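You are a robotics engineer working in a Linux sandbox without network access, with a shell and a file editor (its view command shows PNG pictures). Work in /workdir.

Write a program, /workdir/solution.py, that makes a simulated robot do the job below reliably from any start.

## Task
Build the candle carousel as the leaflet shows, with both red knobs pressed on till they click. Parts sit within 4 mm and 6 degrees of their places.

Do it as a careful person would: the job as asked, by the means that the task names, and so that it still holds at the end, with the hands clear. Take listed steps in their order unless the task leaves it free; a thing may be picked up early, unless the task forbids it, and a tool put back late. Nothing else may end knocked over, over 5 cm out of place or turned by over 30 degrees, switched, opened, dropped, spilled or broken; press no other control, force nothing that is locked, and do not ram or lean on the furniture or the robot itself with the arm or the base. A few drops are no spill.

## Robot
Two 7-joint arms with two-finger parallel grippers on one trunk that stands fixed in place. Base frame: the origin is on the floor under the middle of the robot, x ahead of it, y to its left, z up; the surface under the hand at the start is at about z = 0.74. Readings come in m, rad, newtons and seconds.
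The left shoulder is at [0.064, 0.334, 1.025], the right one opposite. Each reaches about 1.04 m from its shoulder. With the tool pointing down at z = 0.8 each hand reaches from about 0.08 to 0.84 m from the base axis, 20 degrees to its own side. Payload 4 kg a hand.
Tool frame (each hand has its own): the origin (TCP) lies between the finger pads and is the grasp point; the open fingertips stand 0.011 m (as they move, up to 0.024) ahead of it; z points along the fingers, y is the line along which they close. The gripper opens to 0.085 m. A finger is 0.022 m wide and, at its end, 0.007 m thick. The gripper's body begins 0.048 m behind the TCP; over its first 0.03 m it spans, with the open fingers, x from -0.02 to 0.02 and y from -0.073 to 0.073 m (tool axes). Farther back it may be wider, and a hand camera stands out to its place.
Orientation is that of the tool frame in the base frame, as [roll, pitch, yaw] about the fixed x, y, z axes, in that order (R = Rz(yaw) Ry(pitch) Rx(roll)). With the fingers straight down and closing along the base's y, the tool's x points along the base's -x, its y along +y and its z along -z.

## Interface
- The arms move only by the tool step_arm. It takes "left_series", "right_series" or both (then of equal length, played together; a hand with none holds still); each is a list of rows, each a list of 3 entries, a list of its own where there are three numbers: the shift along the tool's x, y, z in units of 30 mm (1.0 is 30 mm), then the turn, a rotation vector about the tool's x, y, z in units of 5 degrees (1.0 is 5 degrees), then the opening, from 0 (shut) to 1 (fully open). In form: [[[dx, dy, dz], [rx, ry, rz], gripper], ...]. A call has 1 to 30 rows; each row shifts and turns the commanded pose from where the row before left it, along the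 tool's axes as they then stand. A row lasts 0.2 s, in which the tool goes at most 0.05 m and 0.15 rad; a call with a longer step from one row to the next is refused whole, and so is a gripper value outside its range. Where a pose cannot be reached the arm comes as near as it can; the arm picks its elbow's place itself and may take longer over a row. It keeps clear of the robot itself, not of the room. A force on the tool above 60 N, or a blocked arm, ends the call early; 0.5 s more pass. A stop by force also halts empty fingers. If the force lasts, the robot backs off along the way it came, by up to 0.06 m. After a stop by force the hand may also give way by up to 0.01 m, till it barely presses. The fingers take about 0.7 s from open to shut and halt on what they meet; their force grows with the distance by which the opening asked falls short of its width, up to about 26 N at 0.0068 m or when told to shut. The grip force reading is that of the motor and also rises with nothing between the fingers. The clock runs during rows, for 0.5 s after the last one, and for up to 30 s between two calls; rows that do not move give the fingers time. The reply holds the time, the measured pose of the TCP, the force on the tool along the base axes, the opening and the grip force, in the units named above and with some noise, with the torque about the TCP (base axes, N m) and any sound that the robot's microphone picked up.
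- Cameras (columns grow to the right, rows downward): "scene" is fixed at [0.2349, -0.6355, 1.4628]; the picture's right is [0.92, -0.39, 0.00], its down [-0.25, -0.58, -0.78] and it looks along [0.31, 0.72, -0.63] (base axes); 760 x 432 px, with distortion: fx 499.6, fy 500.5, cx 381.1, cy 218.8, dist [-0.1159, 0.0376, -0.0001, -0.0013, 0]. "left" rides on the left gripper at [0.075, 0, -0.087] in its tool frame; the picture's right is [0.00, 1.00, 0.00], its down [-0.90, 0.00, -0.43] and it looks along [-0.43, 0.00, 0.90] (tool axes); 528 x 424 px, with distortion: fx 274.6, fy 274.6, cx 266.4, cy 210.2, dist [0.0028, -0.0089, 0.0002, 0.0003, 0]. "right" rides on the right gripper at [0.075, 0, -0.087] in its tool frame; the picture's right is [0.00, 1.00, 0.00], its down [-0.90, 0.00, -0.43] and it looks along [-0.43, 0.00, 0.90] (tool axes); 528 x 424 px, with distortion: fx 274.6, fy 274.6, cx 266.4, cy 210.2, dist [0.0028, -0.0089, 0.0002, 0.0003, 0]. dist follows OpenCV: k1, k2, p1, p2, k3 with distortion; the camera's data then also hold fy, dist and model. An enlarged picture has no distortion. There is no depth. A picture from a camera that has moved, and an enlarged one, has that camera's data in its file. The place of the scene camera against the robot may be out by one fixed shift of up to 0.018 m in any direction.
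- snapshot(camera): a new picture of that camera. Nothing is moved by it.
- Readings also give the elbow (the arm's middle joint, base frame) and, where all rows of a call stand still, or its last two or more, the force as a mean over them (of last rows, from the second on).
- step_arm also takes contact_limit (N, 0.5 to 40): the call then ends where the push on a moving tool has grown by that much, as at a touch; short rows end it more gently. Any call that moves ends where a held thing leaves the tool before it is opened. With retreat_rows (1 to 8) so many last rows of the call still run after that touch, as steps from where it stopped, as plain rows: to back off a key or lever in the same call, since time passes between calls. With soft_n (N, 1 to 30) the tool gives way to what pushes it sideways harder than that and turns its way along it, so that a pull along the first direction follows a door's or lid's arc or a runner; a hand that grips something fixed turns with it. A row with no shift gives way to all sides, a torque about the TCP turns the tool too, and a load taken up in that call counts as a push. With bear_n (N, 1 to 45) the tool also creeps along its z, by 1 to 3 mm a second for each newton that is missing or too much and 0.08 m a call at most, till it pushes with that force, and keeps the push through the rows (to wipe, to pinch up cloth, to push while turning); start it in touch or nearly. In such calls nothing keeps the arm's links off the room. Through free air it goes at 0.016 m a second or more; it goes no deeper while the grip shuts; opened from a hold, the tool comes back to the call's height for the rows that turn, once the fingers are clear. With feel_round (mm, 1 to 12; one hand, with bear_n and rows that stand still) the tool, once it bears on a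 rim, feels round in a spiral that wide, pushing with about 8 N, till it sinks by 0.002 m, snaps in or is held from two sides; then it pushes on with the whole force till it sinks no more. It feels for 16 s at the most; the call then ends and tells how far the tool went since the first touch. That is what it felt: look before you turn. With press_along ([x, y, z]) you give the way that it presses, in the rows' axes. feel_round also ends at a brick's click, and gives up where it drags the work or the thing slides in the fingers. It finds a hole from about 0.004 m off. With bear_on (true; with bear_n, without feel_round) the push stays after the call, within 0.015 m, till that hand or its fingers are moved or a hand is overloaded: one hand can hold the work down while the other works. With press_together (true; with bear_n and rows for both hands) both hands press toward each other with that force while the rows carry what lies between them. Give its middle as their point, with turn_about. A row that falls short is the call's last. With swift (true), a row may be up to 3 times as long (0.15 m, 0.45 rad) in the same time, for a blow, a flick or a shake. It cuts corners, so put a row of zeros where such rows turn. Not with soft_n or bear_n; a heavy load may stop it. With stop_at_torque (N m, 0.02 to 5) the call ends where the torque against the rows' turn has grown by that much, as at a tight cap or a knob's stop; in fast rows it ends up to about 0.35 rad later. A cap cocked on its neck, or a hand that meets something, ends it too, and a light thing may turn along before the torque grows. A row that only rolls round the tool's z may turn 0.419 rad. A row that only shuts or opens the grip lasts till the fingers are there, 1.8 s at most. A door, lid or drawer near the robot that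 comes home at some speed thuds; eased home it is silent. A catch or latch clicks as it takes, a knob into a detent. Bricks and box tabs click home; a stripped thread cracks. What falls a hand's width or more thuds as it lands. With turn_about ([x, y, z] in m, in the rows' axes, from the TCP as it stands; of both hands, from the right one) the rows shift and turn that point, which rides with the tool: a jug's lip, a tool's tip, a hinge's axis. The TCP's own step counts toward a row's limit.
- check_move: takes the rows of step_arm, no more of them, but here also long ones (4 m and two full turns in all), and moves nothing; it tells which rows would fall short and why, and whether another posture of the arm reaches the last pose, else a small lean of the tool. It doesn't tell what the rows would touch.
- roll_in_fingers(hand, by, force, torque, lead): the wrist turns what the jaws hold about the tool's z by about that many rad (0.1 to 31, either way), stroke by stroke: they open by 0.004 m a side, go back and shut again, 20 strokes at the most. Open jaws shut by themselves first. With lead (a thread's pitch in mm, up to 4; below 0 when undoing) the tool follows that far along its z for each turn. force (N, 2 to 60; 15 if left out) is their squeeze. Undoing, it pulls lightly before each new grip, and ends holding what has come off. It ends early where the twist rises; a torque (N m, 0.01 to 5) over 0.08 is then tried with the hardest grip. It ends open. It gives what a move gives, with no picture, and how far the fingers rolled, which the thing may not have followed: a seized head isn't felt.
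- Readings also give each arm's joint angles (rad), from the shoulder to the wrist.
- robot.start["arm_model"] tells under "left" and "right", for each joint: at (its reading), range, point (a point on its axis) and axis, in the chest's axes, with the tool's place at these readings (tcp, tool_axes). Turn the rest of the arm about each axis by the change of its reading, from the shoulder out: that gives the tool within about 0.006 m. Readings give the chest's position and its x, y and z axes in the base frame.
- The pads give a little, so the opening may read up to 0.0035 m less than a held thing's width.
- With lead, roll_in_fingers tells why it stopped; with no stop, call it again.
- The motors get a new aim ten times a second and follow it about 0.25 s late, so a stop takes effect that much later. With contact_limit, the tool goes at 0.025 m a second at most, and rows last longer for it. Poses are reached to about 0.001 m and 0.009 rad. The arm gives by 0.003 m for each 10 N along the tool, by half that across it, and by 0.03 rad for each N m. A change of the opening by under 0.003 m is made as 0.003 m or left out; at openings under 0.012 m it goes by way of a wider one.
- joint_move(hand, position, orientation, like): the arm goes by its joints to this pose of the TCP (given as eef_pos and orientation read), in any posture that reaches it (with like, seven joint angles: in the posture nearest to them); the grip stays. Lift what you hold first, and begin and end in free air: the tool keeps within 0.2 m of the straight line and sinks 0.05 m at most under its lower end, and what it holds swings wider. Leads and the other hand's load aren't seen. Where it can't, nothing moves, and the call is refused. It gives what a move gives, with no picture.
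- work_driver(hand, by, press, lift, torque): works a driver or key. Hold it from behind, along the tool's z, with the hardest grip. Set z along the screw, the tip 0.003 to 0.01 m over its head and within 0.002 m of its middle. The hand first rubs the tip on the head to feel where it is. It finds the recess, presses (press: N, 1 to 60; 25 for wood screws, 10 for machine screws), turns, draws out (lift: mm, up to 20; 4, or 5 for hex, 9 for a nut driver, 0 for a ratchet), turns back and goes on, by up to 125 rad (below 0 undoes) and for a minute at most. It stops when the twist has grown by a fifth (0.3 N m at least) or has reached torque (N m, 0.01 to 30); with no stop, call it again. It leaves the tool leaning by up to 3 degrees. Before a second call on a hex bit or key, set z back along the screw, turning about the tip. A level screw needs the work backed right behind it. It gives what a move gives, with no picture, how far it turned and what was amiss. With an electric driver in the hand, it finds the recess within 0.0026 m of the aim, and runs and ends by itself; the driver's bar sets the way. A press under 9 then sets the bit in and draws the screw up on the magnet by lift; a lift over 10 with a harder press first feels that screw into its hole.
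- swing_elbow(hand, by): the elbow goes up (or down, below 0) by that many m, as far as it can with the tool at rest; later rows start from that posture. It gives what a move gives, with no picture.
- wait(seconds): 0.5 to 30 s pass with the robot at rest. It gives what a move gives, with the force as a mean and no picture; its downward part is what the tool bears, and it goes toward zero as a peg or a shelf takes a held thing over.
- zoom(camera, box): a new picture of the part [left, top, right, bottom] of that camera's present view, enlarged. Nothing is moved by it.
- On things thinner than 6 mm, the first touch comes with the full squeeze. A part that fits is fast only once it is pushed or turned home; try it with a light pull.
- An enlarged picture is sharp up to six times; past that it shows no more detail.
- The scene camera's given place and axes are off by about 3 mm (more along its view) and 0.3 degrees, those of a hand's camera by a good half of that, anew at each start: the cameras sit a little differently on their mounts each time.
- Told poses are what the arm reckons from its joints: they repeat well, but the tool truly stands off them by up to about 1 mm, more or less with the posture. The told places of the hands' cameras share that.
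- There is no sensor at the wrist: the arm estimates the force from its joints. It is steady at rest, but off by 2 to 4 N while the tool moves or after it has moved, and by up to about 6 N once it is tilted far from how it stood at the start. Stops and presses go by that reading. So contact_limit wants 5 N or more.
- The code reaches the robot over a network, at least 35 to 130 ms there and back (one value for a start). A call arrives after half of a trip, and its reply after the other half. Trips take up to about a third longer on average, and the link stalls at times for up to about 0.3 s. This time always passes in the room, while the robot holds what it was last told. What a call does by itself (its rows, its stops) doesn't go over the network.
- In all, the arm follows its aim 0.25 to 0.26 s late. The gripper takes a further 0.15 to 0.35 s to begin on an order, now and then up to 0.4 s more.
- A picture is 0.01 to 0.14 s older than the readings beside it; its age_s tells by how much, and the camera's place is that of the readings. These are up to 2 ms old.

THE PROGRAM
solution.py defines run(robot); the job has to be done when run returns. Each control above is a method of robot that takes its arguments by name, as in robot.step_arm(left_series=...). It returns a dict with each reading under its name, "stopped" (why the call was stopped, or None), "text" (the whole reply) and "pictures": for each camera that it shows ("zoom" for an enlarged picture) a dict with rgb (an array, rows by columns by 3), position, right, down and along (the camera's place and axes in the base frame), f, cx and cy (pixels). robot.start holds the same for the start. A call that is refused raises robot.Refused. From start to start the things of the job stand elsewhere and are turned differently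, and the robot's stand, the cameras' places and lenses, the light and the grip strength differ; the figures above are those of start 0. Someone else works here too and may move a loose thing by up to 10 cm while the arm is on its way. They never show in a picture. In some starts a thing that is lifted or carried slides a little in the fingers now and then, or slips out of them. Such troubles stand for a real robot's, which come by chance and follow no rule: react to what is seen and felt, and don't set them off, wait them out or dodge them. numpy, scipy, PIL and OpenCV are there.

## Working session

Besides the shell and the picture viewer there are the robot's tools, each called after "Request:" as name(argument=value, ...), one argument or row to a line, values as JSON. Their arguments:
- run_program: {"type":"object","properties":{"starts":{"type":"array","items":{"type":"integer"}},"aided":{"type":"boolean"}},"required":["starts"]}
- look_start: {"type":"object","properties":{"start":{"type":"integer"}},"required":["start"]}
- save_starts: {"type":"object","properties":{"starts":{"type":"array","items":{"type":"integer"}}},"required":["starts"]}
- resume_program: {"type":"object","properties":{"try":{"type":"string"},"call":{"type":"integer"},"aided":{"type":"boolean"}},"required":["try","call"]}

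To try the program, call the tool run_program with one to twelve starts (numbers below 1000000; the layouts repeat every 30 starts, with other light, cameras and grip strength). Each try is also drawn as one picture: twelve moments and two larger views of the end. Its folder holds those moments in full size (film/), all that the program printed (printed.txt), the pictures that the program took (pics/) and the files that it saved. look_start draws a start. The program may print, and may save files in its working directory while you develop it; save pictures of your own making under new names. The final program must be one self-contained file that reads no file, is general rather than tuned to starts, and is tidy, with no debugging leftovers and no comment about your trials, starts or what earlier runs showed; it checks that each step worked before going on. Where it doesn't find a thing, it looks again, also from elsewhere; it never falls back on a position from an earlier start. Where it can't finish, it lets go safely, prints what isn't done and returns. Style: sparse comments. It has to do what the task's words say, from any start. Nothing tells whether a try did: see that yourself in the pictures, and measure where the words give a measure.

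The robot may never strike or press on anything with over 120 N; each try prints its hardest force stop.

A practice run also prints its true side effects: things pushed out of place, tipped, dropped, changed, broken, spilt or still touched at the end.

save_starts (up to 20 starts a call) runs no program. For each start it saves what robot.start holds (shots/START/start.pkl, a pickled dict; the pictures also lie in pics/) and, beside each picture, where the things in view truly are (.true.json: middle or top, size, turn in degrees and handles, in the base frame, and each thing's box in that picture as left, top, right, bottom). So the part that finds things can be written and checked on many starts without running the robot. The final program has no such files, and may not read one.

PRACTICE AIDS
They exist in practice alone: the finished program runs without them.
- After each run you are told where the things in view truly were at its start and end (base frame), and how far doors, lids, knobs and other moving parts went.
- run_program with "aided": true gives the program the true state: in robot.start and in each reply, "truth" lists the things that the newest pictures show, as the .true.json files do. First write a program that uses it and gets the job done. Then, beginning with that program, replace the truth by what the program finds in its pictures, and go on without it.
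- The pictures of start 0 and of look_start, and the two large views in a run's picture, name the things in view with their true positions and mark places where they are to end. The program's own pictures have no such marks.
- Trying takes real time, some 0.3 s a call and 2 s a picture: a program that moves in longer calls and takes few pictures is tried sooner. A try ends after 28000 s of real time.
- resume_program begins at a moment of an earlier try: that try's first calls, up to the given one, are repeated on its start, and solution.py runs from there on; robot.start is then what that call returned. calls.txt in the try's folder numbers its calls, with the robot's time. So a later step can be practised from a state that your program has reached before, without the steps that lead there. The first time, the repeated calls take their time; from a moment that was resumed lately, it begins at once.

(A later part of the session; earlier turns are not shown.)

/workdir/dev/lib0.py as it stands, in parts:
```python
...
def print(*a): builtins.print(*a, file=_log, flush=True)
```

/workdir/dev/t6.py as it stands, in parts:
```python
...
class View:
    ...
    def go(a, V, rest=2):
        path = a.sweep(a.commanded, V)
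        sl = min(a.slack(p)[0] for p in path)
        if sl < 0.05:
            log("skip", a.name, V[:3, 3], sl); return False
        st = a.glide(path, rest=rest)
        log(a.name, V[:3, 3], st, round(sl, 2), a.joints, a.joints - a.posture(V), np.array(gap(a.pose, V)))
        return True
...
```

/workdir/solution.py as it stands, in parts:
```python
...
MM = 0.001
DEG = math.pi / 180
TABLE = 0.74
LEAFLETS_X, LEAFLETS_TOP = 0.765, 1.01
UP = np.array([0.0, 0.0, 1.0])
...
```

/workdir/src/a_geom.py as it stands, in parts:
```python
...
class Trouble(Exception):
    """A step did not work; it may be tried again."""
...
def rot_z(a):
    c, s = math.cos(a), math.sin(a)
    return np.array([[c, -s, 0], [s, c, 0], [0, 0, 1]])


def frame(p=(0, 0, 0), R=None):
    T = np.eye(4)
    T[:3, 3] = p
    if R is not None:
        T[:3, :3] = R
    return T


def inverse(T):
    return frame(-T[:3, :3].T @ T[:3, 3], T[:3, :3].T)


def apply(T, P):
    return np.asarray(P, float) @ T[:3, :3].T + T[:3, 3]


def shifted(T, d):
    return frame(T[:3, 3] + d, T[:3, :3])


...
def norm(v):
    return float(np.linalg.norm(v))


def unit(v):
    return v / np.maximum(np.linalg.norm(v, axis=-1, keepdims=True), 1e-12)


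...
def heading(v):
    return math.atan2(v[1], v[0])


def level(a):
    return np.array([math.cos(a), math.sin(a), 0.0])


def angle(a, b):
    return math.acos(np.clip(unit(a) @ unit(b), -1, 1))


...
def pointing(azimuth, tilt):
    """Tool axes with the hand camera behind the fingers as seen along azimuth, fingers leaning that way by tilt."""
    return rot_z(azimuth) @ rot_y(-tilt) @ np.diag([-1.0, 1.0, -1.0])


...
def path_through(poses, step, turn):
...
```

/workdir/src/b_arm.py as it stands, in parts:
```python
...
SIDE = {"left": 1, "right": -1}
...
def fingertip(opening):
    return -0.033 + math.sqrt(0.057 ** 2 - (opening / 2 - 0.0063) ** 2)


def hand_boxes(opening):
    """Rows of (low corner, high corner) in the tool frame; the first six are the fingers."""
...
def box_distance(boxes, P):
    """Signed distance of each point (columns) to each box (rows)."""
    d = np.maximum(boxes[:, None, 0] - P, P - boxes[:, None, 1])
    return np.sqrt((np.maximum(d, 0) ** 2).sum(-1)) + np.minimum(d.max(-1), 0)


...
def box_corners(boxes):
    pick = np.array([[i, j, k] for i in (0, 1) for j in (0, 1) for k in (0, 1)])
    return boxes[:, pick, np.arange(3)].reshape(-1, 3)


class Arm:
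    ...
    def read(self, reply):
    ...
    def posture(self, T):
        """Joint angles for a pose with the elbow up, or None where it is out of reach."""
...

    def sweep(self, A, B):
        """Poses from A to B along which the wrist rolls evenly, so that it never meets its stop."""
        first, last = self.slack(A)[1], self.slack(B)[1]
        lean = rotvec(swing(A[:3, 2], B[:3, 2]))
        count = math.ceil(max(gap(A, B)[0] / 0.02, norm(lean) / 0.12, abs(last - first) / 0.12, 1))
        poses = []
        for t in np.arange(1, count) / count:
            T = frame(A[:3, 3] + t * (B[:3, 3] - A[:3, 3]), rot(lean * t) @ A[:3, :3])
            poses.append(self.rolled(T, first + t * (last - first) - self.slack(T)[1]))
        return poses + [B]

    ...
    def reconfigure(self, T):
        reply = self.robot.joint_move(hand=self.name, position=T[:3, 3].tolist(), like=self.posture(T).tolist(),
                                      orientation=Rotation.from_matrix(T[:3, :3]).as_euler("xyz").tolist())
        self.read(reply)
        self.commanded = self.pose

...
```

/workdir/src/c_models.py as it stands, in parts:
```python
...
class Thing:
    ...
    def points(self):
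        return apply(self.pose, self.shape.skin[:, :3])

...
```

```bash
cd /workdir; cat > src/f_plan.py <<'E'


# ---------------------------------------------------------------- planning

class Grip:
    """How a part is held and seated, in mm: where the pads touch, how low they may reach, how wide it is there,
    how far it goes into its seat and how far above the seat it is let go."""

    def __init__(self, height, floor, width, entry, drop=0.0, period=15):
        self.height, self.floor, self.width, self.entry, self.drop = np.array([height, floor, width, entry, drop]) * MM
        self.opening = max(self.width + 13 * MM, 28 * MM)
        self.spins = np.arange(0, 360, period) * DEG


GRIPS = {TURNTABLE: Grip(168, 148, 6, 13), SNOWMAN: Grip(19, 9.5, 27, 6.5, 0.5, 360), TREE: Grip(27, 18, 24, 6.5, 0.5),
         TEALIGHT: Grip(12, 5.5, 38, 6, 2), PILLAR: Grip(127, 113, 19, 13), BRIDGE: Grip(5, 1.2, 22, 51, 0.5, 180),
         KNOB: Grip(10, 2.5, 22, 10), FAN: Grip(40, 32.5, 17.8, 20, 0, 45)}
AZIMUTHS = np.arange(0, 360, 15) * DEG


def holds(part):
    """Tool poses in the part's frame by which it can be picked up as it rests and then be set down upright."""
    grip, lying = GRIPS[part.shape], part.pose[2, 2] < 0.7
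    places = [(a, x * MM) for a in (0, math.pi) for x in (-40, 40)] if part.shape is BRIDGE else [(a, 0) for a in AZIMUTHS]
    for tilt in np.array((45, 60, 75, -45, -60, -75) if lying else (0, 15, 25, 35, 45, -15, -25, -35, -45)) * DEG:
        shift = 0.0 if lying else np.clip(10 * math.sin(tilt), -5, 5) * MM
        seated = (grip.height - grip.floor - (11 * MM - abs(shift)) * abs(math.sin(tilt))) / math.cos(tilt)
        for azimuth, x in places:
            R, contact = pointing(azimuth, tilt), np.array([x, 0, grip.height])
            rise = part.pose[2, :3] @ R
            if rise[2] < -0.6 and abs(rise[1]) < (0.15 if lying else 0.6):
                free = apply(part.pose, contact)[2] - TABLE - 1.2 * MM - shift * rise[0]
                depth = (free - 11 * MM * abs(rise[0]) - (grip.opening / 2 + 7 * MM) * abs(rise[1])) / -rise[2]
                depth = min(depth, seated, 18 * MM)
                if depth > 2 * MM:
                    yield frame(contact - R @ [shift, 0, fingertip(grip.width) - depth], R)


def backed(T, distance):
    """A tool pose drawn back upward, within the plane between the fingers."""
    return shifted(T, distance * unit(UP - T[2, 1] * T[:3, 1]))


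class Room:
    """What a hand and its load must keep clear of: the things, the table, the leaflets, the wall and the idle hand."""

    def __init__(self, things, wall):
        ridge = np.linspace([LEAFLETS_X, -0.7, LEAFLETS_TOP], [LEAFLETS_X, 0.9, LEAFLETS_TOP], 160)
        self.points, self.wall = np.vstack([ridge] + [thing.points for thing in things]), wall
        self.tree = cKDTree(self.points)
        self.costs = {}

    def bounds(self, arm, P):
        x, y, z = P.T
        idle = np.maximum.reduce([x - 0.57, y * SIDE[arm.name] + 0.36, 0.98 - z])
        return np.minimum.reduce([z - TABLE, np.maximum(LEAFLETS_X - x, z - LEAFLETS_TOP), self.wall - y, idle])

    def clearance(self, arm, T, opening):
        """The least distance of the fingers and of the rest of the hand from anything."""
        boxes = hand_boxes(opening)
        P = apply(inverse(T), self.points)
        P = P[(abs(P - [0.02, 0, -0.15]) < [0.115, 0.11, 0.21]).all(1)]
        d = self.bounds(arm, apply(T, box_corners(boxes))).reshape(-1, 8).min(1)
        if len(P):
            d = np.minimum(d, box_distance(boxes, P).min(1))
        return d[:6].min(), d[6:].min()

    def crowding(self, arm, T, opening):
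        """The cost of coming down to a pose; infinite where the hand would touch something."""
        key = arm.name, opening, (T.round(4) + 0.0).tobytes()
        if key not in self.costs:
            cost = 0.0
            for height, least in ((0, 0.8 * MM), (0.02, 2 * MM), (0.05, 3 * MM), (0.09, 3 * MM)):
                fingers, body = self.clearance(arm, backed(T, height), opening)
                if fingers < least or body < 5 * MM:
                    cost = math.inf
                    break
                cost = max(cost, max(0, 1 - body / 0.03) ** 2 + (max(0, 1 - fingers / 0.01) ** 2 if height else 0))
            self.costs[key] = cost
        return self.costs[key]

    def passable(self, arm, path, load, margin):
        for T in path:
            if arm.slack(T)[0] < 0.04 or min(self.clearance(arm, T, arm.opening)) < margin:
                return False
            if load is not None:
                P = apply(T, load)
                if min(self.bounds(arm, P).min(), self.tree.query(P, distance_upper_bound=0.03)[0].min()) < margin:
                    return False
        return True

    def route(self, arm, goal, lowest, load=None):
        """Poses that lead up, across and down to the goal; load: points of what is held, in the tool frame."""
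        start = arm.commanded
        for height in np.arange(lowest, max(lowest, 1.12) + MM, 0.02):
            A, B = (arm.within_reach(shifted(T, max(0, height - T[2, 3]) * UP)) for T in (start, goal))
            if not all(self.passable(arm, path_through(leg, 0.02, 0.1)[:-1], load, 2 * MM) for leg in ([start, A], [goal, B])):
                continue
            direct = [A] + arm.sweep(A, B)
            for detour in (0, 0.07, 0.14):
                bulge = detour * np.sin(np.linspace(0, math.pi, len(direct)))
                across = [shifted(T, [-out, 0, 0]) for T, out in zip(direct, bulge)]
                if self.passable(arm, across[1:-1], load, 14 * MM):
                    return across + [goal]
        raise Trouble(f"the {arm.name} hand finds no free way")


def strain(arm, T):
    """The cost of working at a pose near the arm's limits, and the wrist's roll there."""
    slack, roll = arm.slack(T)
    if slack > 0.12:
        slack = min(slack, arm.slack(backed(T, 0.07))[0])
    return (max(0, 1.4 - 3 * slack) ** 2 if slack > 0.12 else math.inf), roll


class Move:
    """One carry: which arm, its pose in the part's frame, and the index of the goal."""

    def __init__(self, cost, arm, hold, goal):
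        self.cost, self.arm, self.hold, self.goal = cost, arm, hold, goal


def plan(arms, part, goals, room, ways=None, extra=lambda arm, hold, goal: 0.0):
    """The easiest way to take a part to one of the goal poses with a single grasp, or None."""
    opening, options, strains = GRIPS[part.shape].opening, [], {}
    for hold in holds(part) if ways is None else ways:
        lean = (angle(-hold[:3, 2], UP) / (40 * DEG)) ** 2
        for arm in arms:
            effort, roll = strain(arm, part.pose @ hold)
            for index, goal in enumerate(goals if effort < math.inf else ()):
                T = goal @ hold
                key = arm.name, (T.round(4) + 0.0).tobytes()
                if key not in strains:
                    strains[key] = strain(arm, T)
                cost = 0.4 * lean + effort + strains[key][0] + 0.08 * abs(strains[key][1] - roll)
                if cost < math.inf:
                    options.append(Move(cost + extra(arm, hold, index), arm, hold, index))
    best = Move(math.inf, None, None, None)
    for move in sorted(options, key=lambda m: m.cost):
        if move.cost >= best.cost:
            break
        for pose in (part.pose, goals[move.goal]):
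            if move.cost < best.cost:
                move.cost += room.crowding(move.arm, pose @ move.hold, opening)
        best = min(best, move, key=lambda m: m.cost)
    return best if best.arm else None
E
python3 - <<'E'
p='/workdir/src/b_arm.py'; s=open(p).read()
s=s.replace('''    def sweep(self, A, B):''','''    def within_reach(self, T):
        """The pose, or the nearest one toward or away from the shoulder that the arm reaches easily."""
        out = level(heading(T[:3, 3] - self.shoulder))
        tries = (shifted(T, side * d * out) for d in np.arange(0, 0.2, 0.015) for side in (-1, 1))
        return next((S for S in tries if self.slack(S)[0] > 0.12), T)

    def sweep(self, A, B):''')
s=s.replace('''        reply = self.robot.joint_move(hand=self.name, position=T[:3, 3].tolist(), like=self.posture(T).tolist(),
''','''        reply = self.robot.joint_move(hand=self.name, position=(T[:3, 3] - self.offset).tolist(), like=self.posture(T).tolist(),
''')
open(p,'w').write(s)
E
cat > dev/q1.py <<'E'
import glob,pickle,json,sys,time
exec(''.join(open(f).read() for f in sorted(glob.glob('/workdir/src/[a-f]_*.py'))))
np.set_printoptions(precision=3,suppress=True,linewidth=200)
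NAMES={'carousel base':BASE,'carousel turntable':TURNTABLE,'turned fir tree':TREE,'turned snowman':SNOWMAN,'carousel pillar':PILLAR,'carousel bridge':BRIDGE,'carousel fan':FAN,'carousel tealight':TEALIGHT,'ball knob':KNOB,'spindle block':BLOCK}
class Rb: pass
def layout(s):
    st=pickle.load(open(f'/workdir/shots/{s}/start.pkl','rb')); rb=Rb(); rb.start=st
    arms=[Arm(rb,h) for h in('left','right')]
    ts={}
    for f in glob.glob(f'/workdir/shots/{s}/pics/*.true.json'):
        for t in json.load(open(f))['things']:
            if t['name'] in NAMES: ts[(t['name'],tuple(t['centre']))]=t
    things=[]
    for t in ts.values():
        sh=NAMES[t['name']]
        T=frame([*t['centre'][:2],t['foot_top_z'][0]],rot_z(t['yaw']*DEG if sh in(BASE,BLOCK,BRIDGE,FAN,SNOWMAN) else 0))
        if sh is TURNTABLE and t['tilt']>3: T[2,3]=0.74
        things.append(Thing(sh,T))
    return arms,things
if __name__=='__main__':
  for s in map(int,sys.argv[1:]):
    arms,things=layout(s); out=[]; t0=time.time()
    base=[t for t in things if t.shape is BASE][0]
    def do(part,locals_,spins=None):
        goals=[base.pose@L@frame(R=rot_z(a)) for L in locals_ for a in GRIPS[part.shape].spins]
        room=Room([t for t in things if t is not part and not (part.shape in (SNOWMAN,TREE) and t.shape in (SNOWMAN,TREE) and t.pose[2,3]>0.76)],max(0.58,max(t.points[:,1].max() for t in things)+0.02))
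        m=plan(arms,part,goals,room)
        if m is None: out.append(part.shape.name+' NONE'); part.pose=goals[0]; return
        tilt=math.asin(-m.hold[2,0])/DEG
        arm=m.arm; arm.commanded=backed(part.pose@m.hold,0.03); arm.opening=0.0
        load=apply(inverse(m.hold),part.shape.skin[::5,:3])
        try: r=room.route(arm,backed(goals[m.goal]@m.hold,GRIPS[part.shape].entry+0.02),arm.commanded[2,3],load); h='%.2f'%max(T[2,3] for T in r)
        except Trouble: h='NOROUTE'
        out.append(f'{part.shape.name[:4]} {m.arm.name[0]} {tilt:.0f} c{m.cost:.1f} {h}')
        part.pose=goals[m.goal]
    of=lambda sh: sorted([t for t in things if t.shape is sh],key=lambda t:t.pose[1,3])
    def pair(sh,L):
        L=sorted(L,key=lambda l:(base.pose@l)[1,3]); P=list(zip(of(sh),L))
        for p,l in sorted(P,key=lambda x:-norm((base.pose@x[1]-x[0].pose)[:2,3])): do(p,[l])
    for t in of(TURNTABLE): do(t,[frame([0,0,0.007])])
    for sh,side in ((SNOWMAN,-1),(TREE,1)):
        for t in of(sh):
            do(t,[frame(R=rot_z(a))@frame([0,side*0.03,0.0285]) for a in AZIMUTHS]); t.pose=base.pose@frame([0,side*0.03,0.0285])
    pair(TEALIGHT,[frame([k*RING_X,RING_Y,0.02]) for k in(-1,1)])
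    pair(PILLAR,[frame([k*POST_X,0,0.007]) for k in(-1,1)])
    for t in of(BRIDGE): do(t,[frame([0,0,0.14])])
    pair(KNOB,[frame([k*POST_X,0,0.15]) for k in(-1,1)])
    for t in of(FAN): do(t,[frame([0,0,0.171])])
    print(s,len(things),' | '.join(out),round(time.time()-t0),flush=True)
E
cd dev; export OMP_NUM_THREADS=1; (python3 q1.py 0 1 2 3 4 5 6 7 8 9 > /tmp/a.txt 2>&1 &) ; python3 q1.py 10 11 12 13 14 15 16 17 18 19; sleep 20; cat /tmp/a.txt
```

```text
10 13 turn l -15 c0.1 0.95 | snow r 25 c1.1 0.83 | tree l 35 c0.3 0.84 | teal r -0 c0.1 0.81 | teal l -0 c0.1 0.81 | pill r -15 c0.1 0.94 | pill r -0 c0.0 0.92 | brid l -0 c0.0 0.98 | knob l 15 c0.1 0.95 | knob r -0 c0.0 0.95 | fan l 15 c0.1 1.01 21
11 13 turn r 15 c0.1 0.95 | snow l 35 c0.3 0.83 | tree l 35 c0.3 0.84 | teal r 15 c0.1 0.82 | teal r -0 c0.1 0.81 | pill r -15 c0.1 0.96 | pill r -0 c0.0 0.92 | brid l -0 c0.1 0.98 | knob r -0 c0.0 0.95 | knob l -15 c0.1 0.95 | fan l 15 c0.1 1.01 18
12 13 turn r -15 c0.1 0.98 | snow r 35 c0.4 0.83 | tree l 35 c0.3 0.84 | teal l 15 c0.1 0.82 | teal l 15 c0.1 0.82 | pill r -15 c0.1 0.94 | pill r 15 c0.1 0.92 | brid l -0 c0.0 0.98 | knob l -0 c0.0 0.95 | knob r -0 c0.0 0.95 | fan l -15 c0.1 1.01 16
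13 13 turn l 15 c0.1 0.95 | snow r 35 c0.4 0.83 | tree l 35 c0.3 0.95 | teal r 15 c0.1 0.82 | teal l 15 c0.1 0.82 | pill r -15 c0.3 0.96 | pill r -0 c0.1 0.92 | brid l -0 c0.1 0.98 | knob l -15 c0.1 0.95 | knob r -15 c0.1 0.95 | fan l -15 c0.1 1.01 13
14 13 turn r -0 c0.0 0.95 | snow l 35 c0.6 0.83 | tree NONE | teal r -0 c0.1 0.81 | teal l -0 c0.1 0.81 | pill r 15 c0.1 0.96 | pill r -0 c0.0 0.92 | brid r -0 c0.0 0.98 | knob r 15 c0.1 0.95 | knob r -0 c0.0 0.95 | fan l 15 c0.1 1.01 11
15 13 turn l -15 c0.1 0.95 | snow r 35 c0.4 0.83 | tree r 35 c0.3 0.84 | teal l -0 c0.1 0.81 | teal l 15 c0.1 0.82 | pill l -25 c0.4 0.98 | pill r 25 c0.2 0.92 | brid l -0 c0.1 0.98 | knob l -0 c0.0 0.95 | knob l -0 c0.0 0.95 | fan l -0 c0.0 1.01 6
16 13 turn r -15 c0.1 0.95 | snow r 35 c0.4 0.83 | tree r 35 c0.3 0.84 | teal r -0 c0.1 0.81 | teal r 15 c0.1 0.82 | pill r 15 c0.1 0.94 | pill r 15 c0.1 0.92 | brid l -0 c0.1 0.98 | knob l 15 c0.1 0.95 | knob l -15 c0.1 0.95 | fan l 15 c0.1 1.01 14
17 13 turn l -15 c0.1 0.95 | snow l 35 c0.3 0.83 | tree r 35 c0.3 0.84 | teal r 15 c0.1 0.82 | teal l 15 c0.1 0.82 | pill r -15 c0.1 0.94 | pill r -0 c0.0 0.92 | brid l -0 c0.0 0.98 | knob r 15 c0.1 0.95 | knob l -0 c0.0 0.95 | fan l -15 c0.1 1.01 14
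18 13 turn r -15 c0.1 0.95 | snow l 35 c0.4 0.83 | tree r 35 c0.3 0.84 | teal r -0 c0.1 0.81 | teal r 15 c0.1 0.82 | pill r -15 c0.1 0.94 | pill r -0 c0.0 0.92 | brid l -0 c0.0 0.98 | knob r -0 c0.0 0.95 | knob l -0 c0.0 0.95 | fan l 15 c0.1 1.01 11
19 13 turn r -15 c0.1 1.06 | snowman NONE | tree r 35 c0.4 0.84 | teal l 15 c0.1 0.82 | teal l 15 c0.1 0.82 | pill r 15 c0.1 0.94 | pill r -0 c0.0 0.92 | brid l -0 c0.1 0.98 | knob l 15 c0.1 0.95 | knob r -0 c0.0 0.95 | fan l 15 c0.1 1.01 8
0 12 turn l -15 c0.1 0.95 | snowman NONE | tree l 35 c0.3 0.84 | teal l -0 c0.1 0.81 | teal l 15 c0.1 0.82 | pill l -35 c0.5 0.98 | pill r 25 c0.2 0.92 | brid l -0 c0.1 0.98 | knob l -0 c0.0 0.95 | knob l -0 c0.0 0.95 | fan l -0 c0.0 1.01 13
1 13 turn r -0 c0.0 0.96 | snow l 35 c0.3 0.83 | tree r 35 c0.3 0.84 | teal l -0 c0.1 0.81 | teal r -0 c0.1 0.81 | pill r 15 c0.1 0.96 | pill r 15 c0.1 0.92 | brid r -0 c0.1 0.98 | knob r 15 c0.1 0.95 | knob r -0 c0.0 0.95 | fan l -15 c0.1 1.01 15
2 13 turn l -0 c0.0 0.96 | snow r 35 c0.5 0.83 | tree r 35 c0.3 0.84 | teal l -0 c0.1 0.81 | teal l 15 c0.1 0.82 | pill l -25 c0.2 0.94 | pill r 15 c0.1 0.92 | brid l -0 c0.1 0.98 | knob r -15 c0.1 0.95 | knob l -0 c0.0 0.95 | fan l -0 c0.0 1.01 14
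3 13 turn r 15 c0.1 0.95 | snow l 35 c0.4 0.83 | tree l 35 c0.3 0.84 | teal l -0 c0.1 0.81 | teal l 15 c0.1 0.82 | pill r -35 c0.3 0.96 | pill r 15 c0.1 0.92 | brid l -0 c0.1 0.98 | knob l -0 c0.0 0.95 | knob l -0 c0.0 0.95 | fan l 15 c0.1 NOROUTE 16
4 13 turn l 15 c0.1 0.95 | snow l 35 c0.3 0.93 | tree r 35 c0.3 0.84 | teal l 15 c0.1 0.82 | teal l -0 c0.1 0.81 | pill r -35 c0.4 0.98 | pill r 15 c0.1 0.92 | brid l -0 c0.1 0.98 | knob l 15 c0.1 0.95 | knob r -0 c0.1 0.95 | fan l 15 c0.1 1.01 13
5 13 turn r -0 c0.0 0.95 | snow l 35 c0.3 0.83 | tree r 35 c0.3 0.84 | teal r -0 c0.1 0.86 | teal l -25 c0.2 0.82 | pill r 15 c0.2 0.98 | pill r 15 c0.1 0.92 | brid r -0 c0.0 0.98 | knob r -0 c0.0 0.95 | knob r -0 c0.0 0.95 | fan l 15 c0.1 1.01 15
6 13 turn r 15 c0.1 0.95 | snow r 35 c0.3 0.83 | tree r 35 c0.3 0.84 | teal l -0 c0.1 0.81 | teal l -0 c0.1 0.81 | pill r 15 c0.2 0.96 | pill r 15 c0.1 0.92 | brid l -0 c0.0 0.98 | knob l -0 c0.0 0.95 | knob r -0 c0.0 0.95 | fan l -15 c0.1 1.01 11
7 13 turn r -0 c0.0 0.96 | snow r 25 c1.0 0.93 | tree r 35 c0.3 0.84 | teal r 15 c0.1 0.82 | teal l 15 c0.1 0.82 | pill r 15 c0.1 0.94 | pill r -0 c0.0 0.92 | brid r -0 c0.1 0.98 | knob r 15 c0.1 0.95 | knob r -0 c0.0 0.95 | fan l -15 c0.1 1.01 19
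8 13 turn r -15 c0.2 0.95 | snow r 35 c0.4 0.83 | tree r 35 c0.3 0.84 | teal l -0 c0.1 0.81 | teal r 15 c0.1 0.82 | pill r -35 c0.3 0.96 | pill r 15 c0.1 0.92 | brid l -0 c0.6 0.98 | knob l -0 c0.0 0.95 | knob l -15 c0.1 0.95 | fan l 15 c0.1 1.01 11
9 13 turn r -0 c0.0 0.95 | snow r 35 c0.4 0.83 | tree l 35 c0.3 0.84 | teal r 15 c0.1 0.82 | teal r -0 c0.1 0.81 | pill r 15 c0.1 0.94 | pill r -0 c0.0 0.92 | brid l -0 c0.1 0.98 | knob r -0 c0.0 0.95 | knob l -0 c0.0 0.95 | fan l -15 c0.1 1.01 17
```

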